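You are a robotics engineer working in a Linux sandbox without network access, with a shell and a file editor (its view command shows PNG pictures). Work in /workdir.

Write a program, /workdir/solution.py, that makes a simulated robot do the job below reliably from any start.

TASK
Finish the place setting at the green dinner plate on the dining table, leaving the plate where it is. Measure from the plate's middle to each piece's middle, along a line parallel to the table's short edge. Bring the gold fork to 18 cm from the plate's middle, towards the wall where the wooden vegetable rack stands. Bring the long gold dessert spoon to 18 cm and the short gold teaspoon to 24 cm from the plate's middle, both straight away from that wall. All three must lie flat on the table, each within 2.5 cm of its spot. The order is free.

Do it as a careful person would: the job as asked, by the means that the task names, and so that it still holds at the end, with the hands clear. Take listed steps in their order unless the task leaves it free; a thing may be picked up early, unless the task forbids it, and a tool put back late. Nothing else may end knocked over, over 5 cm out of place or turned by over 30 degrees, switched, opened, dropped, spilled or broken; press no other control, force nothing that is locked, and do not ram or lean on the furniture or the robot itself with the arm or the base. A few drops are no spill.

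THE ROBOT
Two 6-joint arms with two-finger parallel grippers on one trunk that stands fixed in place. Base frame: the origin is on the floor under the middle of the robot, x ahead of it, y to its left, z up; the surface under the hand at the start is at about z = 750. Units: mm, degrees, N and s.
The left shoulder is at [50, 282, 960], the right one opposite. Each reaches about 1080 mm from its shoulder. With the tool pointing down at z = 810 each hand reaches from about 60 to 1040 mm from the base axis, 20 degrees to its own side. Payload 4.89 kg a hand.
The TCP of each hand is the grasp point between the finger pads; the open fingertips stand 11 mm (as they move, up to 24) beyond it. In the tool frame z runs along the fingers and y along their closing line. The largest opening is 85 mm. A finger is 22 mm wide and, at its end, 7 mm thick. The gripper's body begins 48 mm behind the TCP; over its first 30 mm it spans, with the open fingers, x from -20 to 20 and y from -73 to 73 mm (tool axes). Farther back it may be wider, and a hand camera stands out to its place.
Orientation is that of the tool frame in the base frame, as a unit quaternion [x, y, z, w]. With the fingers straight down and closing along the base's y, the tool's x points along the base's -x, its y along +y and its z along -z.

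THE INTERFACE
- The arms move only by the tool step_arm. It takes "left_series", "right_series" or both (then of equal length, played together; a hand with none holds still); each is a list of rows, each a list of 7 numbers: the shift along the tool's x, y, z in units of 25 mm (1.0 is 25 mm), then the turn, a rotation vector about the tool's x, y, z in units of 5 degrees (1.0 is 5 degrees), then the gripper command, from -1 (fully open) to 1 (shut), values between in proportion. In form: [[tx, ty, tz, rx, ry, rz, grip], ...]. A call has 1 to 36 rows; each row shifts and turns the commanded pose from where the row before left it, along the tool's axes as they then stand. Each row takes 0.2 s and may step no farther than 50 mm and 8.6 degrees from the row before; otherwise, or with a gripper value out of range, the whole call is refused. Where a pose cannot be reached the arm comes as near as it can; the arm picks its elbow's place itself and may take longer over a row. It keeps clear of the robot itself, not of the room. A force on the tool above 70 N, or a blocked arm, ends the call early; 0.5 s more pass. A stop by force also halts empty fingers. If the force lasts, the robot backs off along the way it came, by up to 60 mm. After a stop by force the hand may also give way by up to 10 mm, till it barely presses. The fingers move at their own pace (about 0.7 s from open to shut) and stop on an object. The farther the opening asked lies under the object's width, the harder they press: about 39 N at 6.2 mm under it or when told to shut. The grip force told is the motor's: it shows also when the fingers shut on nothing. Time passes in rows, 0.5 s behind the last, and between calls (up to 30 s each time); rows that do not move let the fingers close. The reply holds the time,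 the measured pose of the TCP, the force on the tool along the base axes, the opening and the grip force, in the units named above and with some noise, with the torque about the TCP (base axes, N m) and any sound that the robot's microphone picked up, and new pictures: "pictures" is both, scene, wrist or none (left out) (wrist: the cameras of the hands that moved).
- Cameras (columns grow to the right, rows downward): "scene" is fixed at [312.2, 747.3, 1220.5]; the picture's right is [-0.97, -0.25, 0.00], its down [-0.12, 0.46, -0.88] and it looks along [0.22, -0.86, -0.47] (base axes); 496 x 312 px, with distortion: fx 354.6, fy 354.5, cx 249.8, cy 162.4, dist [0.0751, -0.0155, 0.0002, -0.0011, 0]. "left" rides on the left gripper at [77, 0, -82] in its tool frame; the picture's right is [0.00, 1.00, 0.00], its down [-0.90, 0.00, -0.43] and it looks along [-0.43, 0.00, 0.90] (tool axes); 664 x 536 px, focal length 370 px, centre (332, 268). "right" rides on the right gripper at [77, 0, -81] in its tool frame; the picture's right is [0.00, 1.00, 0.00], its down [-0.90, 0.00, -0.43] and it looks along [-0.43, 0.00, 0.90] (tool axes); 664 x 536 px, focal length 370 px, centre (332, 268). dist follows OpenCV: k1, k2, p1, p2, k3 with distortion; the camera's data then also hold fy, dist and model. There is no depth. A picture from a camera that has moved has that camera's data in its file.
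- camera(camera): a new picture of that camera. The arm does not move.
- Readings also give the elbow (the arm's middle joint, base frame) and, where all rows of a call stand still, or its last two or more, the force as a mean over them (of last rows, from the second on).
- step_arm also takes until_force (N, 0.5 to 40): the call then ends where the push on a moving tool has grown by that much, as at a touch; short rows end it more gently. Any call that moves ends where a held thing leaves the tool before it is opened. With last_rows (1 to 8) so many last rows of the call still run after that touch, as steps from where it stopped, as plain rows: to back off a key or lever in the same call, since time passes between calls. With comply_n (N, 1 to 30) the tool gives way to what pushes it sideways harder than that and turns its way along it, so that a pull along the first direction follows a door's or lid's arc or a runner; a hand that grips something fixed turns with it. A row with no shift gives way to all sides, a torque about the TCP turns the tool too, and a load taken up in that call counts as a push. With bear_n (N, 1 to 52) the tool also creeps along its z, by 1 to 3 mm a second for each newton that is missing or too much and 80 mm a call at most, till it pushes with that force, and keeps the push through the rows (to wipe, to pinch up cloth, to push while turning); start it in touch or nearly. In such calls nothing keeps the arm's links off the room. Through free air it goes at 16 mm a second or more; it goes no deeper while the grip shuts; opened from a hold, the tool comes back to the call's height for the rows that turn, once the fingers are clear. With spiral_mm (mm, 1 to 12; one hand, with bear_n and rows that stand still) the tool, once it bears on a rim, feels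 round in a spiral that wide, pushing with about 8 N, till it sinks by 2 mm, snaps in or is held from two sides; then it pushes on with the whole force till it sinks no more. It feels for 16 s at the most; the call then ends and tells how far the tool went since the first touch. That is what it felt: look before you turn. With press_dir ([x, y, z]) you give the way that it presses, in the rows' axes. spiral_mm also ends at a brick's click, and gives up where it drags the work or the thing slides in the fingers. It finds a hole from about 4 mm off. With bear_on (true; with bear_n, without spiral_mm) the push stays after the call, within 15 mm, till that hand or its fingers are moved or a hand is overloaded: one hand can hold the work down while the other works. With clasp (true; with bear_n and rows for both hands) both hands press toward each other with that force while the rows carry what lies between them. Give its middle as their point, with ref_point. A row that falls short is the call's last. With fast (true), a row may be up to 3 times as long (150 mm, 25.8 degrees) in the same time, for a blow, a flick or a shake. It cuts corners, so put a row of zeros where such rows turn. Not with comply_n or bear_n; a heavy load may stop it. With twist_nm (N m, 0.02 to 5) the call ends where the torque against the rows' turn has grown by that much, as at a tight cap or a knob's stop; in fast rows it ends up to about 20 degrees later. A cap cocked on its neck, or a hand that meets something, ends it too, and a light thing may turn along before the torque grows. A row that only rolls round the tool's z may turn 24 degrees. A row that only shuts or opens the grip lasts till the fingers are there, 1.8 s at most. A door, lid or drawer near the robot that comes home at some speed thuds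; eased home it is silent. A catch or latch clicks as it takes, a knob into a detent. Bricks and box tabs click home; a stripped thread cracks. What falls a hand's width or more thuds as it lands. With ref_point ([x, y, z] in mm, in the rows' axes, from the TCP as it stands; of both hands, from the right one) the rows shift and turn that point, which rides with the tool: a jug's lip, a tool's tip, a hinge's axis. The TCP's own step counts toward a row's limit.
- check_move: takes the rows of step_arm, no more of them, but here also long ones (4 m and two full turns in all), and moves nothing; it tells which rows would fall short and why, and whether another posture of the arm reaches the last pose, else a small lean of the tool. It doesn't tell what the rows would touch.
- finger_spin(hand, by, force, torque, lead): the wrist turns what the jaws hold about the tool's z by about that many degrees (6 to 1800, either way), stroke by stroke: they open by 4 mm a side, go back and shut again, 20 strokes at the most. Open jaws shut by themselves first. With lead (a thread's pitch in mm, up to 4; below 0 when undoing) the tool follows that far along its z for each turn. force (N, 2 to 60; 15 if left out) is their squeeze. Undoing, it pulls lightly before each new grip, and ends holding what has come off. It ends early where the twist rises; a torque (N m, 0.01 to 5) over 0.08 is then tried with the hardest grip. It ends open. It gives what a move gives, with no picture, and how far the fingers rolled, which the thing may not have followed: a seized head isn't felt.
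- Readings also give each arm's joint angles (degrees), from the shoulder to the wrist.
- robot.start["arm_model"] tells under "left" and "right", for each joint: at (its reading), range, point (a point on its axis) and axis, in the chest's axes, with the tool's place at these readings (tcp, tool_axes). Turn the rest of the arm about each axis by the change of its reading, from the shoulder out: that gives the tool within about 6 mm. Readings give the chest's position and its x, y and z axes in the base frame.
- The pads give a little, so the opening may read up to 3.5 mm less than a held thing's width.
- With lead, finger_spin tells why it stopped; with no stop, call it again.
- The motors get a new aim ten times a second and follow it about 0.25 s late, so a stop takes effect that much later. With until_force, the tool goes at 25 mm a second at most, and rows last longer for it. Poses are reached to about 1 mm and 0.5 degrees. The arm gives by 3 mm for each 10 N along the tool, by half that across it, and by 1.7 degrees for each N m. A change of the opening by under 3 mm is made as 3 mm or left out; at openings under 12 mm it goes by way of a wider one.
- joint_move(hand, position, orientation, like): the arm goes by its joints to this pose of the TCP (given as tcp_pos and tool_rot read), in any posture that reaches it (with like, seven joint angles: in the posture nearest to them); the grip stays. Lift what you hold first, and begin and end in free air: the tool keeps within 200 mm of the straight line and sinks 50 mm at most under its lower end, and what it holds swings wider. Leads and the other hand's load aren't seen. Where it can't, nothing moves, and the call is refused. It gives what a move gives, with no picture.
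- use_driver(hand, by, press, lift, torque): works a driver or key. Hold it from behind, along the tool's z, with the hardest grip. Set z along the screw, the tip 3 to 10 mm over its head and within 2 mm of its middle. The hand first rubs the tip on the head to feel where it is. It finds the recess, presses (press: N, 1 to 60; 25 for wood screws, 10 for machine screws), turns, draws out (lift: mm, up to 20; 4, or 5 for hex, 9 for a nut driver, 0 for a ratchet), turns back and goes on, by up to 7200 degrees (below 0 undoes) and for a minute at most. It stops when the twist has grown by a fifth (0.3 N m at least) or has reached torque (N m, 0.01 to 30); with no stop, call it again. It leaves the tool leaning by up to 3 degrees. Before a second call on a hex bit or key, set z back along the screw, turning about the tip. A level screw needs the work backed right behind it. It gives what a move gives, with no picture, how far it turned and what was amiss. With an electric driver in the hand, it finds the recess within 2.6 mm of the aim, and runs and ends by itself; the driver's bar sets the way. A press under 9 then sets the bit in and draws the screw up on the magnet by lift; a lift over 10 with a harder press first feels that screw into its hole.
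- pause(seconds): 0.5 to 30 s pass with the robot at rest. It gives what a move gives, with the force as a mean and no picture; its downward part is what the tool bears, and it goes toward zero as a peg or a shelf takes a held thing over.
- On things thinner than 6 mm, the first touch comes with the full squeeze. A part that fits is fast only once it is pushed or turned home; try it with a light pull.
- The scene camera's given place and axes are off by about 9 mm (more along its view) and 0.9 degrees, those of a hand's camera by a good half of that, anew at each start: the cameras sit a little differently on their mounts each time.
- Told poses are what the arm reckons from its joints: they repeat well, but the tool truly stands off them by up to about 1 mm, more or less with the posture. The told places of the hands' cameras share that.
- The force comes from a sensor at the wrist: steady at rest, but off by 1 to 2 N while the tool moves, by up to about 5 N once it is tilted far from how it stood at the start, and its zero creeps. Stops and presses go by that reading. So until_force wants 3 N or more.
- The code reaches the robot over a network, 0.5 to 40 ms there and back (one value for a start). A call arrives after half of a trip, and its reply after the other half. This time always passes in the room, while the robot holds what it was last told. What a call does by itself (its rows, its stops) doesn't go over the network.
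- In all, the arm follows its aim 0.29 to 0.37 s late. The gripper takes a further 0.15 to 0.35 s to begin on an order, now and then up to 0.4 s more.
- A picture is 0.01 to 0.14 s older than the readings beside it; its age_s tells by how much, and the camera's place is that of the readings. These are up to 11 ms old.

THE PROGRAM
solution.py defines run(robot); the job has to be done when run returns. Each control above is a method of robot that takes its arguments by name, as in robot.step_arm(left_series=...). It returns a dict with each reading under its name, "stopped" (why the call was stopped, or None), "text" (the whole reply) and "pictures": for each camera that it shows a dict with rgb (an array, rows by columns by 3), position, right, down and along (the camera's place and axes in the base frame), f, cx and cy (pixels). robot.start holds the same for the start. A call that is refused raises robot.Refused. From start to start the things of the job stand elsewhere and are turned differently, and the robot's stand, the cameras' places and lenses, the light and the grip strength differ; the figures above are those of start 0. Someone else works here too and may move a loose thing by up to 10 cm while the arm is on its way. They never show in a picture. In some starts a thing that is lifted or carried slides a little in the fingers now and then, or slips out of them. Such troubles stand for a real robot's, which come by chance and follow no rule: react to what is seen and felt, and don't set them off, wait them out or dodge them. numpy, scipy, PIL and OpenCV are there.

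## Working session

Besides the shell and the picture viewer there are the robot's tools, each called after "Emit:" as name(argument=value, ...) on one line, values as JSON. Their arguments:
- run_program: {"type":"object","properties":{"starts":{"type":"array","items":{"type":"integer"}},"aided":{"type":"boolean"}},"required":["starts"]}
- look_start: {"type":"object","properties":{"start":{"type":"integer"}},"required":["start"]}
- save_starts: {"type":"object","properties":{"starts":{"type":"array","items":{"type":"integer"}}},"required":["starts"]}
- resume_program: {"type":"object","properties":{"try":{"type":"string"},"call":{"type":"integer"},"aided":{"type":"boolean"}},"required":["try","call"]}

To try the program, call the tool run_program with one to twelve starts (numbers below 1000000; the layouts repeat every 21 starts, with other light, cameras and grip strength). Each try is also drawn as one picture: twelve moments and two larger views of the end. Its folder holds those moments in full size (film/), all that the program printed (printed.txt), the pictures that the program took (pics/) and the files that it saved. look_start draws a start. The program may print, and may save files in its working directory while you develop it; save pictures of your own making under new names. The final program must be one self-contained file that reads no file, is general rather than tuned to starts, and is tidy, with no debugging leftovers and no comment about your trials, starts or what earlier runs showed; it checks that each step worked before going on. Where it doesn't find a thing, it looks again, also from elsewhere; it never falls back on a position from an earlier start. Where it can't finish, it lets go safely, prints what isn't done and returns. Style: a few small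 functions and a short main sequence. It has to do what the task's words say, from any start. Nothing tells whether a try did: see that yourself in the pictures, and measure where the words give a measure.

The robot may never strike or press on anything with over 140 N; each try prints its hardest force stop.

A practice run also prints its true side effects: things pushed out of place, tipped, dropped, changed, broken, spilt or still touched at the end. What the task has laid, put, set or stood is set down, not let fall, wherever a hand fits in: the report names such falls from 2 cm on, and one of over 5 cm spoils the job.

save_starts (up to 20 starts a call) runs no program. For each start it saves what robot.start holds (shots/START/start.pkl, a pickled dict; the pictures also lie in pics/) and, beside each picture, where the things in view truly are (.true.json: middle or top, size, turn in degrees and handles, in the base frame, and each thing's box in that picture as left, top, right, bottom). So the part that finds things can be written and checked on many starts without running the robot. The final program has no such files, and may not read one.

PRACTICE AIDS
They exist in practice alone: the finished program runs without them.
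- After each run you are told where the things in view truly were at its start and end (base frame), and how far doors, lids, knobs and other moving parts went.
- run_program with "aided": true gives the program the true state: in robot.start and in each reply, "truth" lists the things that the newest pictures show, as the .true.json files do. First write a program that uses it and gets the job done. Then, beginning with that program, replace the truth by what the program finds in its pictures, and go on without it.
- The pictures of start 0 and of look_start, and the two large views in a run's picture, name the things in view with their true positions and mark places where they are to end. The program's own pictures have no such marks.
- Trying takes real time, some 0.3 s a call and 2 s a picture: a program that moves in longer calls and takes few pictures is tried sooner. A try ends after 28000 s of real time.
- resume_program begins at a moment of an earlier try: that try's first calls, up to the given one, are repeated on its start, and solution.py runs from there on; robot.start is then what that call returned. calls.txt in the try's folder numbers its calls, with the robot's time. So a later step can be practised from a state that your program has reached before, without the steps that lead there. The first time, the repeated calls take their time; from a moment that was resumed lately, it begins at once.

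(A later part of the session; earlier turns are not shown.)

Emit:
run_program(starts=[7014,7015,7016,7017,7018,7019,7020,7021,7022,7023,7024,7025])

```text
start 7014: the program ran to its end; ended at 138 s after 58 calls; force stops 0; side effects: none; picture: runs/025_start7014/film.png
truly, at the start (base frame, mm): fork middle [560.0, 230.0, 752.0], turned 105.0 degrees; dessert spoon middle [313.0, 239.0, 753.0], turned -110.0 degrees; teaspoon middle [352.0, -34.0, 753.0], turned 115.0 degrees; dinner plate middle [585.0, -99.0, 762.0], turned 90.0 degrees; orange middle [918.0, -1.0, 799.0], turned 130.0 degrees; apple middle [981.0, -57.0, 798.0], turned 90.0 degrees; mixing bowl middle [950.0, -30.0, 791.0], turned 90.0 degrees; pot of basil middle [950.0, 230.0, 875.0], turned 110.0 degrees
truly, at the end (base frame, mm): fork middle [584.0, 81.0, 752.0], turned 90.0 degrees; dining table top [950.0, -80.0, 750.0], turned 90.0 degrees; dessert spoon middle [583.0, -277.0, 753.0], turned -90.0 degrees; teaspoon middle [587.0, -339.0, 753.0], turned 91.0 degrees
done: the teaspoon is 1 mm from its spot
done: the dessert spoon is 4 mm from its spot
done: the fork is 2 mm from its spot

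start 7015: the program ran to its end; ended at 138 s after 61 calls; force stops 0; side effects: none; picture: runs/025_start7015/film.png
truly, at the start (base frame, mm): fork middle [560.0, 230.0, 752.0], turned 105.0 degrees; dessert spoon middle [314.0, 229.0, 753.0], turned -110.0 degrees; teaspoon middle [281.0, 76.0, 753.0], turned 115.0 degrees; pot of basil middle [950.0, 230.0, 875.0], turned 110.0 degrees; dinner plate middle [500.0, -113.0, 762.0], turned 90.0 degrees; orange middle [918.0, -1.0, 799.0], turned 130.0 degrees; apple middle [981.0, -56.0, 798.0], turned 90.0 degrees; mixing bowl middle [950.0, -30.0, 791.0], turned 90.0 degrees
truly, at the end (base frame, mm): fork middle [490.0, 67.0, 752.0], turned 91.0 degrees; dining table top [950.0, -80.0, 750.0], turned 90.0 degrees; dessert spoon middle [499.0, -291.0, 753.0], turned -89.0 degrees; teaspoon middle [500.0, -352.0, 753.0], turned 92.0 degrees
done: the teaspoon is 2 mm from its spot
done: the dessert spoon is 1 mm from its spot
done: the fork is 11 mm from its spot

start 7016: the program ran to its end; ended at 136 s after 57 calls; force stops 0; side effects: none; picture: runs/025_start7016/film.png
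truly, at the start (base frame, mm): fork middle [560.0, 230.0, 752.0], turned 105.0 degrees; dessert spoon middle [313.0, 268.0, 753.0], turned -110.0 degrees; teaspoon middle [293.0, -124.0, 753.0], turned 115.0 degrees; dinner plate middle [532.0, -48.0, 762.0], turned 90.0 degrees; pot of basil middle [950.0, 230.0, 875.0], turned 110.0 degrees; orange middle [918.0, -1.0, 799.0], turned 130.0 degrees; mixing bowl middle [950.0, -30.0, 791.0], turned 90.0 degrees
truly, at the end (base frame, mm): fork middle [537.0, 130.0, 752.0], turned 90.0 degrees; dining table top [950.0, -80.0, 750.0], turned 90.0 degrees; dessert spoon middle [530.0, -230.0, 753.0], turned -90.0 degrees; teaspoon middle [538.0, -288.0, 753.0], turned 91.0 degrees
done: the teaspoon is 5 mm from its spot
done: the dessert spoon is 1 mm from its spot
done: the fork is 7 mm from its spot

start 7017: the program ran to its end; ended at 165 s after 70 calls; force stops 0; side effects: none; picture: runs/025_start7017/film.png
truly, at the start (base frame, mm): fork middle [610.0, 280.0, 752.0], turned 105.0 degrees; dessert spoon middle [348.0, 303.0, 753.0], turned -110.0 degrees; teaspoon middle [352.0, 26.0, 753.0], turned 115.0 degrees; dinner plate middle [656.0, -44.0, 762.0], turned 90.0 degrees
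truly, at the end (base frame, mm): fork middle [656.0, 135.0, 752.0], turned 90.0 degrees; dining table top [1000.0, -30.0, 750.0], turned 90.0 degrees; dessert spoon middle [652.0, -223.0, 753.0], turned -90.0 degrees; teaspoon middle [656.0, -282.0, 753.0], turned 90.0 degrees
fork: the fingers did not get it
done: the teaspoon is 2 mm from its spot
done: the dessert spoon is 2 mm from its spot
done: the fork is 2 mm from its spot

start 7018: the program ran to its end; ended at 140 s after 57 calls; force stops 0; side effects: none; picture: runs/025_start7018/film.png
truly, at the start (base frame, mm): fork middle [510.0, 230.0, 752.0], turned 105.0 degrees; dining table top [900.0, -80.0, 750.0], turned 90.0 degrees; dessert spoon middle [266.0, 178.0, 753.0], turned -110.0 degrees; teaspoon middle [237.0, 73.0, 753.0], turned 115.0 degrees; dinner plate middle [539.0, -122.0, 762.0], turned 90.0 degrees; pot of basil middle [900.0, 230.0, 875.0], turned 110.0 degrees; orange middle [868.0, -1.0, 799.0], turned 130.0 degrees; mixing bowl middle [900.0, -30.0, 791.0], turned 90.0 degrees; apple middle [931.0, -57.0, 798.0], turned 90.0 degrees
truly, at the end (base frame, mm): fork middle [542.0, 57.0, 752.0], turned 90.0 degrees; dining table top [900.0, -80.0, 750.0], turned 90.0 degrees; dessert spoon middle [535.0, -301.0, 753.0], turned -90.0 degrees; teaspoon middle [543.0, -362.0, 753.0], turned 90.0 degrees
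done: the teaspoon is 3 mm from its spot
done: the dessert spoon is 2 mm from its spot
done: the fork is 4 mm from its spot

start 7019: the program ran to its end; ended at 138 s after 57 calls; force stops 0; side effects: none; picture: runs/025_start7019/film.png
truly, at the start (base frame, mm): fork middle [510.0, 280.0, 752.0], turned 105.0 degrees; dining table top [900.0, -30.0, 750.0], turned 90.0 degrees; dessert spoon middle [264.0, 258.0, 753.0], turned -110.0 degrees; teaspoon middle [282.0, 149.0, 753.0], turned 115.0 degrees; dinner plate middle [515.0, -14.0, 762.0], turned 90.0 degrees; pot of basil middle [900.0, 280.0, 875.0], turned 110.0 degrees; orange middle [868.0, 49.0, 799.0], turned 130.0 degrees; apple middle [931.0, -7.0, 798.0], turned 90.0 degrees; mixing bowl middle [900.0, 20.0, 791.0], turned 90.0 degrees
truly, at the end (base frame, mm): fork middle [511.0, 167.0, 752.0], turned 90.0 degrees; dining table top [900.0, -30.0, 750.0], turned 90.0 degrees; dessert spoon middle [512.0, -191.0, 753.0], turned -90.0 degrees; teaspoon middle [512.0, -251.0, 753.0], turned 90.0 degrees
done: the teaspoon is 5 mm from its spot
done: the dessert spoon is 3 mm from its spot
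done: the fork is 4 mm from its spot

start 7020: the program ran to its end; ended at 143 s after 57 calls; force stops 0; side effects: none; picture: runs/025_start7020/film.png
truly, at the start (base frame, mm): fork middle [510.0, 330.0, 752.0], turned 105.0 degrees; dining table top [900.0, 20.0, 750.0], turned 90.0 degrees; dessert spoon middle [299.0, 300.0, 753.0], turned -110.0 degrees; teaspoon middle [262.0, 189.0, 753.0], turned 115.0 degrees; dinner plate middle [620.0, 47.0, 762.0], turned 90.0 degrees; pot of basil middle [900.0, 330.0, 875.0], turned 110.0 degrees; orange middle [868.0, 99.0, 799.0], turned 130.0 degrees; apple middle [931.0, 44.0, 798.0], turned 90.0 degrees; mixing bowl middle [900.0, 70.0, 791.0], turned 90.0 degrees
truly, at the end (base frame, mm): fork middle [618.0, 224.0, 752.0], turned 90.0 degrees; dining table top [900.0, 20.0, 750.0], turned 90.0 degrees; dessert spoon middle [611.0, -137.0, 753.0], turned -90.0 degrees; teaspoon middle [620.0, -195.0, 753.0], turned 90.0 degrees
done: the teaspoon is 4 mm from its spot
done: the dessert spoon is 10 mm from its spot
done: the fork is 4 mm from its spot

start 7021: the program ran to its end; ended at 140 s after 57 calls; force stops 0; side effects: none; picture: runs/025_start7021/film.png
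truly, at the start (base frame, mm): fork middle [510.0, 330.0, 752.0], turned 105.0 degrees; dining table top [900.0, 20.0, 750.0], turned 90.0 degrees; dessert spoon middle [267.0, 186.0, 753.0], turned -110.0 degrees; teaspoon middle [264.0, 74.0, 753.0], turned 115.0 degrees; dinner plate middle [612.0, -1.0, 762.0], turned 90.0 degrees; pot of basil middle [900.0, 330.0, 875.0], turned 110.0 degrees; orange middle [868.0, 99.0, 799.0], turned 130.0 degrees; mixing bowl middle [900.0, 70.0, 791.0], turned 90.0 degrees; apple middle [931.0, 43.0, 798.0], turned 90.0 degrees
truly, at the end (base frame, mm): fork middle [611.0, 179.0, 752.0], turned 91.0 degrees; dining table top [900.0, 20.0, 750.0], turned 90.0 degrees; dessert spoon middle [610.0, -182.0, 753.0], turned -90.0 degrees; teaspoon middle [617.0, -239.0, 753.0], turned 90.0 degrees
done: the teaspoon is 5 mm from its spot
done: the dessert spoon is 1 mm from its spot
done: the fork is 1 mm from its spot

start 7022: the program ran to its end; ended at 131 s after 57 calls; force stops 0; side effects: none; picture: runs/025_start7022/film.png
truly, at the start (base frame, mm): fork middle [510.0, 280.0, 752.0], turned 105.0 degrees; dessert spoon middle [267.0, 197.0, 753.0], turned -110.0 degrees; teaspoon middle [264.0, -116.0, 753.0], turned 115.0 degrees; dinner plate middle [555.0, -36.0, 762.0], turned 90.0 degrees; apple middle [931.0, -7.0, 798.0], turned 90.0 degrees; orange middle [868.0, 49.0, 799.0], turned 130.0 degrees; mixing bowl middle [900.0, 20.0, 791.0], turned 90.0 degrees; pot of basil middle [900.0, 280.0, 875.0], turned 110.0 degrees
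truly, at the end (base frame, mm): fork middle [552.0, 144.0, 752.0], turned 90.0 degrees; dining table top [900.0, -30.0, 750.0], turned 90.0 degrees; dessert spoon middle [547.0, -216.0, 753.0], turned -90.0 degrees; teaspoon middle [558.0, -275.0, 753.0], turned 90.0 degrees
done: the teaspoon is 2 mm from its spot
done: the dessert spoon is 6 mm from its spot
done: the fork is 2 mm from its spot

start 7023: the program ran to its end; ended at 142 s after 59 calls; force stops 0; side effects: none; picture: runs/025_start7023/film.png
truly, at the start (base frame, mm): fork middle [510.0, 330.0, 752.0], turned 105.0 degrees; dessert spoon middle [261.0, 279.0, 753.0], turned -110.0 degrees; teaspoon middle [243.0, 154.0, 753.0], turned 115.0 degrees; dinner plate middle [602.0, 40.0, 762.0], turned 90.0 degrees; orange middle [868.0, 99.0, 799.0], turned 130.0 degrees; pot of basil middle [900.0, 330.0, 875.0], turned 110.0 degrees; apple middle [931.0, 44.0, 798.0], turned 90.0 degrees; mixing bowl middle [900.0, 70.0, 791.0], turned 90.0 degrees
truly, at the end (base frame, mm): fork middle [596.0, 221.0, 752.0], turned 91.0 degrees; dining table top [900.0, 20.0, 750.0], turned 90.0 degrees; dessert spoon middle [596.0, -139.0, 753.0], turned -89.0 degrees; teaspoon middle [606.0, -198.0, 753.0], turned 91.0 degrees
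done: the teaspoon is 4 mm from its spot
done: the dessert spoon is 5 mm from its spot
done: the fork is 3 mm from its spot

start 7024: the program ran to its end; ended at 158 s after 68 calls; force stops 0; side effects: none; picture: runs/025_start7024/film.png
truly, at the start (base frame, mm): fork middle [560.0, 280.0, 752.0], turned 105.0 degrees; dessert spoon middle [306.0, 300.0, 753.0], turned -110.0 degrees; teaspoon middle [319.0, -28.0, 753.0], turned 115.0 degrees; pot of basil middle [950.0, 280.0, 875.0], turned 110.0 degrees; dinner plate middle [555.0, -9.0, 762.0], turned 90.0 degrees; orange middle [918.0, 49.0, 799.0], turned 130.0 degrees; apple middle [981.0, -7.0, 798.0], turned 90.0 degrees; mixing bowl middle [950.0, 20.0, 791.0], turned 90.0 degrees
truly, at the end (base frame, mm): fork middle [552.0, 168.0, 752.0], turned 90.0 degrees; dining table top [950.0, -30.0, 750.0], turned 90.0 degrees; dessert spoon middle [545.0, -194.0, 753.0], turned -91.0 degrees; teaspoon middle [556.0, -250.0, 753.0], turned 90.0 degrees
teaspoon: stopped in row 3 (right hand): the held thing left the tool; the commanded pose is now the measured one
done: the teaspoon is 2 mm from its spot
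done: the dessert spoon is 10 mm from its spot
done: the fork is 4 mm from its spot

start 7025: the program ran to its end; ended at 201 s after 86 calls; force stops 0; side effects: none; picture: runs/025_start7025/film.png
truly, at the start (base frame, mm): fork middle [560.0, 280.0, 752.0], turned 105.0 degrees; dining table top [950.0, -30.0, 750.0], turned 90.0 degrees; dessert spoon middle [349.0, 250.0, 753.0], turned -110.0 degrees; teaspoon middle [389.0, -80.0, 753.0], turned 115.0 degrees; dinner plate middle [618.0, -19.0, 762.0], turned 90.0 degrees
truly, at the end (base frame, mm): fork middle [610.0, 163.0, 752.0], turned 90.0 degrees; dining table top [950.0, -30.0, 750.0], turned 90.0 degrees; dessert spoon middle [611.0, -198.0, 753.0], turned -90.0 degrees; teaspoon middle [613.0, -258.0, 753.0], turned 90.0 degrees
dessert spoon: stopped in row 10 (right hand): the held thing left the tool; the commanded pose is now the measured one
done: the teaspoon is 6 mm from its spot
done: the dessert spoon is 4 mm from its spot
done: the fork is 8 mm from its spot
```

```bash
cd /workdir && cmp main.py solution.py && echo same
```

```text
same
```

Emit:
run_program(starts=[7026,7027,7028,7029,7030,7031,7032,7033,7034,880001,880002,880003])

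```text
start 7026: the program ran to its end; ended at 143 s after 58 calls; force stops 0; side effects: none; picture: runs/026_start7026/film.png
truly, at the start (base frame, mm): fork middle [560.0, 230.0, 752.0], turned 105.0 degrees; dessert spoon middle [309.0, 228.0, 753.0], turned -110.0 degrees; teaspoon middle [292.0, -74.0, 753.0], turned 115.0 degrees; dinner plate middle [577.0, -110.0, 762.0], turned 90.0 degrees; pot of basil middle [950.0, 230.0, 875.0], turned 110.0 degrees; orange middle [918.0, -1.0, 799.0], turned 130.0 degrees
truly, at the end (base frame, mm): fork middle [576.0, 71.0, 752.0], turned 90.0 degrees; dining table top [950.0, -80.0, 750.0], turned 90.0 degrees; dessert spoon middle [577.0, -288.0, 753.0], turned -90.0 degrees; teaspoon middle [578.0, -350.0, 753.0], turned 90.0 degrees
done: the teaspoon is 1 mm from its spot
done: the dessert spoon is 2 mm from its spot
done: the fork is 1 mm from its spot

start 7027: the program ran to its end; ended at 136 s after 57 calls; force stops 0; side effects: none; picture: runs/026_start7027/film.png
truly, at the start (base frame, mm): fork middle [510.0, 230.0, 752.0], turned 105.0 degrees; dining table top [900.0, -80.0, 750.0], turned 90.0 degrees; dessert spoon middle [261.0, 160.0, 753.0], turned -110.0 degrees; teaspoon middle [263.0, -15.0, 753.0], turned 115.0 degrees; pot of basil middle [900.0, 230.0, 875.0], turned 110.0 degrees; dinner plate middle [566.0, -60.0, 762.0], turned 90.0 degrees; orange middle [868.0, -1.0, 799.0], turned 130.0 degrees; apple middle [931.0, -57.0, 798.0], turned 90.0 degrees; mixing bowl middle [900.0, -30.0, 791.0], turned 90.0 degrees
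truly, at the end (base frame, mm): fork middle [563.0, 122.0, 752.0], turned 91.0 degrees; dining table top [900.0, -80.0, 750.0], turned 90.0 degrees; dessert spoon middle [564.0, -241.0, 753.0], turned -90.0 degrees; teaspoon middle [566.0, -298.0, 753.0], turned 91.0 degrees
done: the teaspoon is 3 mm from its spot
done: the dessert spoon is 1 mm from its spot
done: the fork is 2 mm from its spot

start 7028: the program ran to its end; ended at 147 s after 61 calls; force stops 0; side effects: none; picture: runs/026_start7028/film.png
truly, at the start (base frame, mm): fork middle [810.0, 280.0, 752.0], turned 105.0 degrees; dessert spoon middle [560.0, 252.0, 753.0], turned -110.0 degrees; teaspoon middle [555.0, -37.0, 753.0], turned 115.0 degrees; dinner plate middle [784.0, -77.0, 762.0], turned 90.0 degrees
truly, at the end (base frame, mm): fork middle [785.0, 103.0, 752.0], turned 90.0 degrees; dining table top [1200.0, -30.0, 750.0], turned 90.0 degrees; dessert spoon middle [780.0, -256.0, 753.0], turned -90.0 degrees; teaspoon middle [788.0, -316.0, 753.0], turned 90.0 degrees
done: the teaspoon is 3 mm from its spot
done: the dessert spoon is 4 mm from its spot
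done: the fork is 3 mm from its spot

start 7029: the program ran to its end; ended at 139 s after 57 calls; force stops 0; side effects: none; picture: runs/026_start7029/film.png
truly, at the start (base frame, mm): fork middle [560.0, 280.0, 752.0], turned 105.0 degrees; dessert spoon middle [303.0, 157.0, 753.0], turned -110.0 degrees; teaspoon middle [279.0, -9.0, 753.0], turned 115.0 degrees; dinner plate middle [601.0, -11.0, 762.0], turned 90.0 degrees; pot of basil middle [950.0, 280.0, 875.0], turned 110.0 degrees; orange middle [918.0, 49.0, 799.0], turned 130.0 degrees; mixing bowl middle [950.0, 20.0, 791.0], turned 90.0 degrees; apple middle [981.0, -7.0, 798.0], turned 90.0 degrees
truly, at the end (base frame, mm): fork middle [597.0, 171.0, 752.0], turned 90.0 degrees; dining table top [950.0, -30.0, 750.0], turned 90.0 degrees; dessert spoon middle [600.0, -188.0, 753.0], turned -90.0 degrees; teaspoon middle [601.0, -246.0, 753.0], turned 90.0 degrees
done: the teaspoon is 5 mm from its spot
done: the dessert spoon is 3 mm from its spot
done: the fork is 3 mm from its spot

start 7030: the program ran to its end; ended at 140 s after 57 calls; force stops 0; side effects: none; picture: runs/026_start7030/film.png
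truly, at the start (base frame, mm): fork middle [560.0, 230.0, 752.0], turned 105.0 degrees; dessert spoon middle [300.0, 179.0, 753.0], turned -110.0 degrees; teaspoon middle [391.0, -52.0, 753.0], turned 115.0 degrees; dinner plate middle [636.0, -52.0, 762.0], turned 90.0 degrees; pot of basil middle [950.0, 230.0, 875.0], turned 110.0 degrees; orange middle [918.0, -1.0, 799.0], turned 130.0 degrees; apple middle [981.0, -57.0, 798.0], turned 90.0 degrees; mixing bowl middle [950.0, -30.0, 791.0], turned 90.0 degrees
truly, at the end (base frame, mm): fork middle [635.0, 127.0, 752.0], turned 90.0 degrees; dining table top [950.0, -80.0, 750.0], turned 90.0 degrees; dessert spoon middle [630.0, -232.0, 753.0], turned -90.0 degrees; teaspoon middle [639.0, -293.0, 753.0], turned 91.0 degrees
done: the teaspoon is 5 mm from its spot
done: the dessert spoon is 3 mm from its spot
done: the fork is 4 mm from its spot

start 7031: the program ran to its end; ended at 200 s after 80 calls; force stops 0; side effects: none; picture: runs/026_start7031/film.png
truly, at the start (base frame, mm): fork middle [560.0, 280.0, 752.0], turned 105.0 degrees; dessert spoon middle [301.0, 107.0, 753.0], turned -110.0 degrees; teaspoon middle [316.0, -47.0, 753.0], turned 115.0 degrees; dinner plate middle [532.0, -63.0, 762.0], turned 90.0 degrees; pot of basil middle [950.0, 280.0, 875.0], turned 110.0 degrees; orange middle [918.0, 49.0, 799.0], turned 130.0 degrees
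truly, at the end (base frame, mm): fork middle [534.0, 114.0, 752.0], turned 90.0 degrees; dining table top [950.0, -30.0, 750.0], turned 90.0 degrees; dessert spoon middle [521.0, -246.0, 753.0], turned -92.0 degrees; teaspoon middle [533.0, -305.0, 753.0], turned 90.0 degrees
fork: the fingers did not get it
fork: stopped in row 3 (left hand): the held thing left the tool; the commanded pose is now the measured one
done: the teaspoon is 4 mm from its spot
done: the dessert spoon is 8 mm from its spot
done: the fork is 5 mm from its spot

start 7032: the program ran to its end; ended at 141 s after 57 calls; force stops 0; side effects: none; picture: runs/026_start7032/film.png
truly, at the start (base frame, mm): fork middle [510.0, 330.0, 752.0], turned 105.0 degrees; dessert spoon middle [300.0, 300.0, 753.0], turned -110.0 degrees; teaspoon middle [297.0, 49.0, 753.0], turned 115.0 degrees; dinner plate middle [509.0, -15.0, 762.0], turned 90.0 degrees; pot of basil middle [900.0, 330.0, 875.0], turned 110.0 degrees; orange middle [868.0, 99.0, 799.0], turned 130.0 degrees
truly, at the end (base frame, mm): fork middle [513.0, 164.0, 752.0], turned 90.0 degrees; dining table top [900.0, 20.0, 750.0], turned 90.0 degrees; dessert spoon middle [513.0, -196.0, 753.0], turned -90.0 degrees; teaspoon middle [520.0, -256.0, 753.0], turned 90.0 degrees
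done: the teaspoon is 11 mm from its spot
done: the dessert spoon is 7 mm from its spot
done: the fork is 4 mm from its spot

start 7033: the program ran to its end; ended at 140 s after 57 calls; force stops 0; side effects: none; picture: runs/026_start7033/film.png
truly, at the start (base frame, mm): fork middle [510.0, 230.0, 752.0], turned 105.0 degrees; dessert spoon middle [267.0, 194.0, 753.0], turned -110.0 degrees; teaspoon middle [287.0, 88.0, 753.0], turned 115.0 degrees; dinner plate middle [565.0, -112.0, 762.0], turned 90.0 degrees; pot of basil middle [900.0, 230.0, 875.0], turned 110.0 degrees; orange middle [868.0, -1.0, 799.0], turned 130.0 degrees
truly, at the end (base frame, mm): fork middle [565.0, 71.0, 752.0], turned 91.0 degrees; dining table top [900.0, -80.0, 750.0], turned 90.0 degrees; dessert spoon middle [567.0, -291.0, 753.0], turned -89.0 degrees; teaspoon middle [569.0, -349.0, 753.0], turned 91.0 degrees
done: the teaspoon is 5 mm from its spot
done: the dessert spoon is 4 mm from its spot
done: the fork is 2 mm from its spot

start 7034: the program ran to its end; ended at 227 s after 98 calls; force stops 0; side effects: none; picture: runs/026_start7034/film.png
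truly, at the start (base frame, mm): fork middle [560.0, 280.0, 752.0], turned 105.0 degrees; dessert spoon middle [313.0, 348.0, 753.0], turned -110.0 degrees; teaspoon middle [333.0, -107.0, 753.0], turned 115.0 degrees; pot of basil middle [950.0, 280.0, 875.0], turned 110.0 degrees; dinner plate middle [564.0, -32.0, 762.0], turned 90.0 degrees; orange middle [918.0, 49.0, 799.0], turned 130.0 degrees
truly, at the end (base frame, mm): fork middle [560.0, 149.0, 752.0], turned 90.0 degrees; dining table top [950.0, -30.0, 750.0], turned 90.0 degrees; dessert spoon middle [558.0, -211.0, 753.0], turned -90.0 degrees; teaspoon middle [561.0, -272.0, 753.0], turned 90.0 degrees
dessert spoon: stopped in row 17 (right hand): the held thing left the tool; the commanded pose is now the measured one
dessert spoon: stopped in row 4 (right hand): the held thing left the tool; the commanded pose is now the measured one
dessert spoon: stopped in row 3 (right hand): the held thing left the tool; the commanded pose is now the measured one
done: the teaspoon is 3 mm from its spot
done: the dessert spoon is 3 mm from its spot
done: the fork is 3 mm from its spot

start 880001: the program ran to its end; ended at 137 s after 57 calls; force stops 0; side effects: none; picture: runs/026_start880001/film.png
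truly, at the start (base frame, mm): fork middle [560.0, 280.0, 752.0], turned 105.0 degrees; dessert spoon middle [301.0, 107.0, 753.0], turned -110.0 degrees; teaspoon middle [316.0, -47.0, 753.0], turned 115.0 degrees; pot of basil middle [950.0, 280.0, 875.0], turned 110.0 degrees; dinner plate middle [532.0, -63.0, 762.0], turned 90.0 degrees; orange middle [918.0, 49.0, 799.0], turned 130.0 degrees; mixing bowl middle [950.0, 20.0, 791.0], turned 90.0 degrees; apple middle [981.0, -7.0, 798.0], turned 90.0 degrees
truly, at the end (base frame, mm): fork middle [529.0, 118.0, 752.0], turned 90.0 degrees; dining table top [950.0, -30.0, 750.0], turned 90.0 degrees; dessert spoon middle [529.0, -241.0, 753.0], turned -90.0 degrees; teaspoon middle [531.0, -302.0, 753.0], turned 90.0 degrees
done: the teaspoon is 3 mm from its spot
done: the dessert spoon is 3 mm from its spot
done: the fork is 2 mm from its spot

start 880002: the program ran to its end; ended at 137 s after 57 calls; force stops 0; side effects: none; picture: runs/026_start880002/film.png
truly, at the start (base frame, mm): fork middle [510.0, 330.0, 752.0], turned 105.0 degrees; dining table top [900.0, 20.0, 750.0], turned 90.0 degrees; dessert spoon middle [300.0, 300.0, 753.0], turned -110.0 degrees; teaspoon middle [297.0, 49.0, 753.0], turned 115.0 degrees; dinner plate middle [509.0, -15.0, 762.0], turned 90.0 degrees; orange middle [868.0, 99.0, 799.0], turned 130.0 degrees; pot of basil middle [900.0, 330.0, 875.0], turned 110.0 degrees; mixing bowl middle [900.0, 70.0, 791.0], turned 90.0 degrees
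truly, at the end (base frame, mm): fork middle [502.0, 166.0, 752.0], turned 90.0 degrees; dining table top [900.0, 20.0, 750.0], turned 90.0 degrees; dessert spoon middle [507.0, -195.0, 753.0], turned -90.0 degrees; teaspoon middle [512.0, -255.0, 753.0], turned 90.0 degrees
done: the teaspoon is 2 mm from its spot
done: the dessert spoon is 1 mm from its spot
done: the fork is 6 mm from its spot

start 880003: the program ran to its end; ended at 172 s after 69 calls; force stops 0; side effects: none; picture: runs/026_start880003/film.png
truly, at the start (base frame, mm): fork middle [510.0, 230.0, 752.0], turned 105.0 degrees; dessert spoon middle [268.0, 194.0, 753.0], turned -110.0 degrees; teaspoon middle [287.0, 88.0, 753.0], turned 115.0 degrees; dinner plate middle [565.0, -112.0, 762.0], turned 90.0 degrees; apple middle [931.0, -57.0, 798.0], turned 90.0 degrees; orange middle [868.0, -1.0, 799.0], turned 130.0 degrees; mixing bowl middle [900.0, -30.0, 791.0], turned 90.0 degrees; pot of basil middle [900.0, 230.0, 875.0], turned 110.0 degrees
truly, at the end (base frame, mm): fork middle [565.0, 66.0, 752.0], turned 90.0 degrees; dining table top [900.0, -80.0, 750.0], turned 90.0 degrees; dessert spoon middle [566.0, -289.0, 753.0], turned -89.0 degrees; teaspoon middle [571.0, -349.0, 753.0], turned 91.0 degrees
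fork: the fingers did not get it
done: the teaspoon is 6 mm from its spot
done: the dessert spoon is 3 mm from its spot
done: the fork is 4 mm from its spot
```

```bash
cd /workdir && python - <<'EOF'
import numpy as np
# start: plate, fork, dessert spoon, teaspoon (true)
R={7014:(585,-99,584,81,583,-277,587,-339),7015:(500,-113,490,67,499,-291,500,-352),7016:(532,-48,537,130,530,-230,538,-288),
7017:(656,-44,656,135,652,-223,656,-282),7018:(539,-122,542,57,535,-301,543,-362),7019:(515,-14,511,167,512,-191,512,-251),
7020:(620,47,618,224,611,-137,620,-195),7021:(612,-1,611,179,610,-182,617,-239),7022:(555,-36,552,144,547,-216,558,-275),
7023:(602,40,596,221,596,-139,606,-198),7024:(555,-9,552,168,545,-194,556,-250),7025:(618,-19,610,163,611,-198,613,-258),
7026:(577,-110,576,71,577,-288,578,-350),7027:(566,-60,563,122,564,-241,566,-298),7028:(784,-77,785,103,780,-256,788,-316),
7029:(601,-11,597,171,600,-188,601,-246),7030:(636,-52,635,127,630,-232,639,-293),7031:(532,-63,534,114,521,-246,533,-305),
7032:(509,-15,513,164,513,-196,520,-256),7033:(565,-112,565,71,567,-291,569,-349),7034:(564,-32,560,149,558,-211,561,-272),
880001:(532,-63,529,118,529,-241,531,-302),880002:(509,-15,502,166,507,-195,512,-255),880003:(565,-112,565,66,566,-289,571,-349)}
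E=np.array([np.linalg.norm(np.reshape(v[2:],(3,2))-v[:2]-[[0,180],[0,-180],[0,-240]],axis=1) for v in R.values()])
print(len(E),'max',E.max().round(1),'mean',E.mean().round(1),'layouts',len({s%21 for s in R}))
EOF
echo slips $(cat runs/02[56]_start*/printed.txt | grep -c "left the tool") in $(grep -l "left the tool" runs/02[56]_start*/printed.txt | wc -l); echo misses $(cat runs/02[56]_start*/printed.txt | grep -c "did not get"); cat runs/02[56]_start*/printed.txt | grep -c "NOT DONE"; cmp solution.py runs/026_start7034/solution.py && echo "solution.py is the tested file"; grep -n "#" solution.py | grep -v -- "-----"
```

```text
24 max 11.4 mean 4.1 layouts 21
slips 6 in 4
misses 3
0
solution.py is the tested file
17:Place = namedtuple("Place", "middle angle")       # a piece's angle runs from handle to head
19:Scene = namedtuple("Scene", "edge plate pieces")  # the edge's angle runs into the table
22:# In the order of work.  The offset is from the plate's middle towards the rack's wall.
29:TOLERANCE = 12                                    # of the 25 allowed; the rest is for measuring
33:TOUCH_Z = TABLE_Z + 24                            # TCP when nearly shut fingers meet the table
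34:CARRY_Z = TOUCH_Z + 34                            # low, yet over the plate's rim
37:VIEWS = [(330, 0), (540, 0), (350, 250), (600, 250), (720, 60)]  # y towards the hand's own side
45:CELL = 2.0                                        # pixel size of the top view
46:STAMP = 110                                       # side of a piece's silhouette, in cells
212:        self.mount = {hand: (0.4, (0, 0, 0)) for hand in SIDE}  # best (contrast, shift) so far
411:            # Within one picture the camera's errors cancel, so favour what is seen with the plate.
```

View /workdir/runs/026_start7034/film.png

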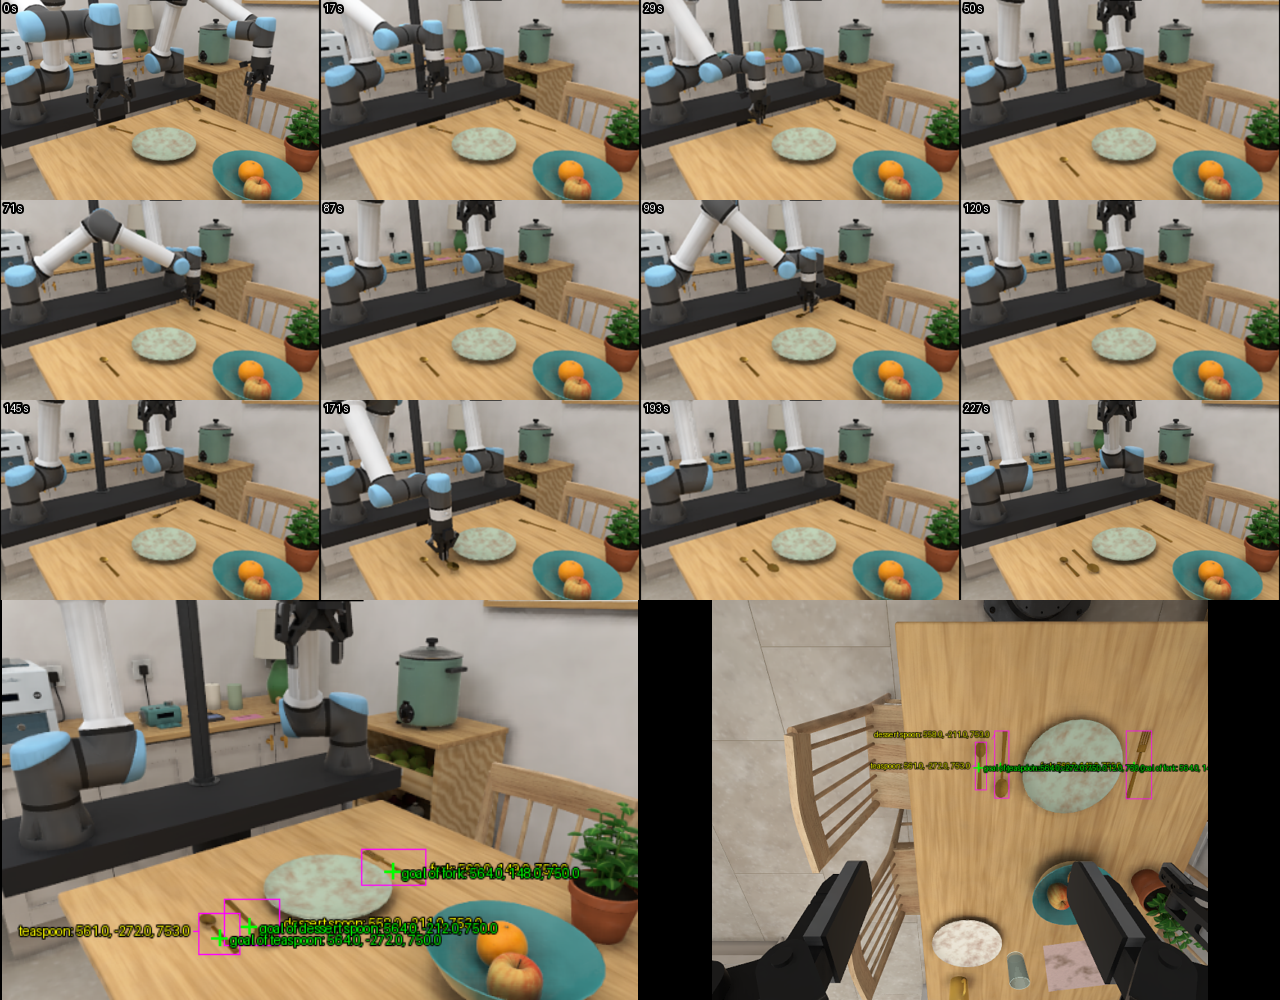

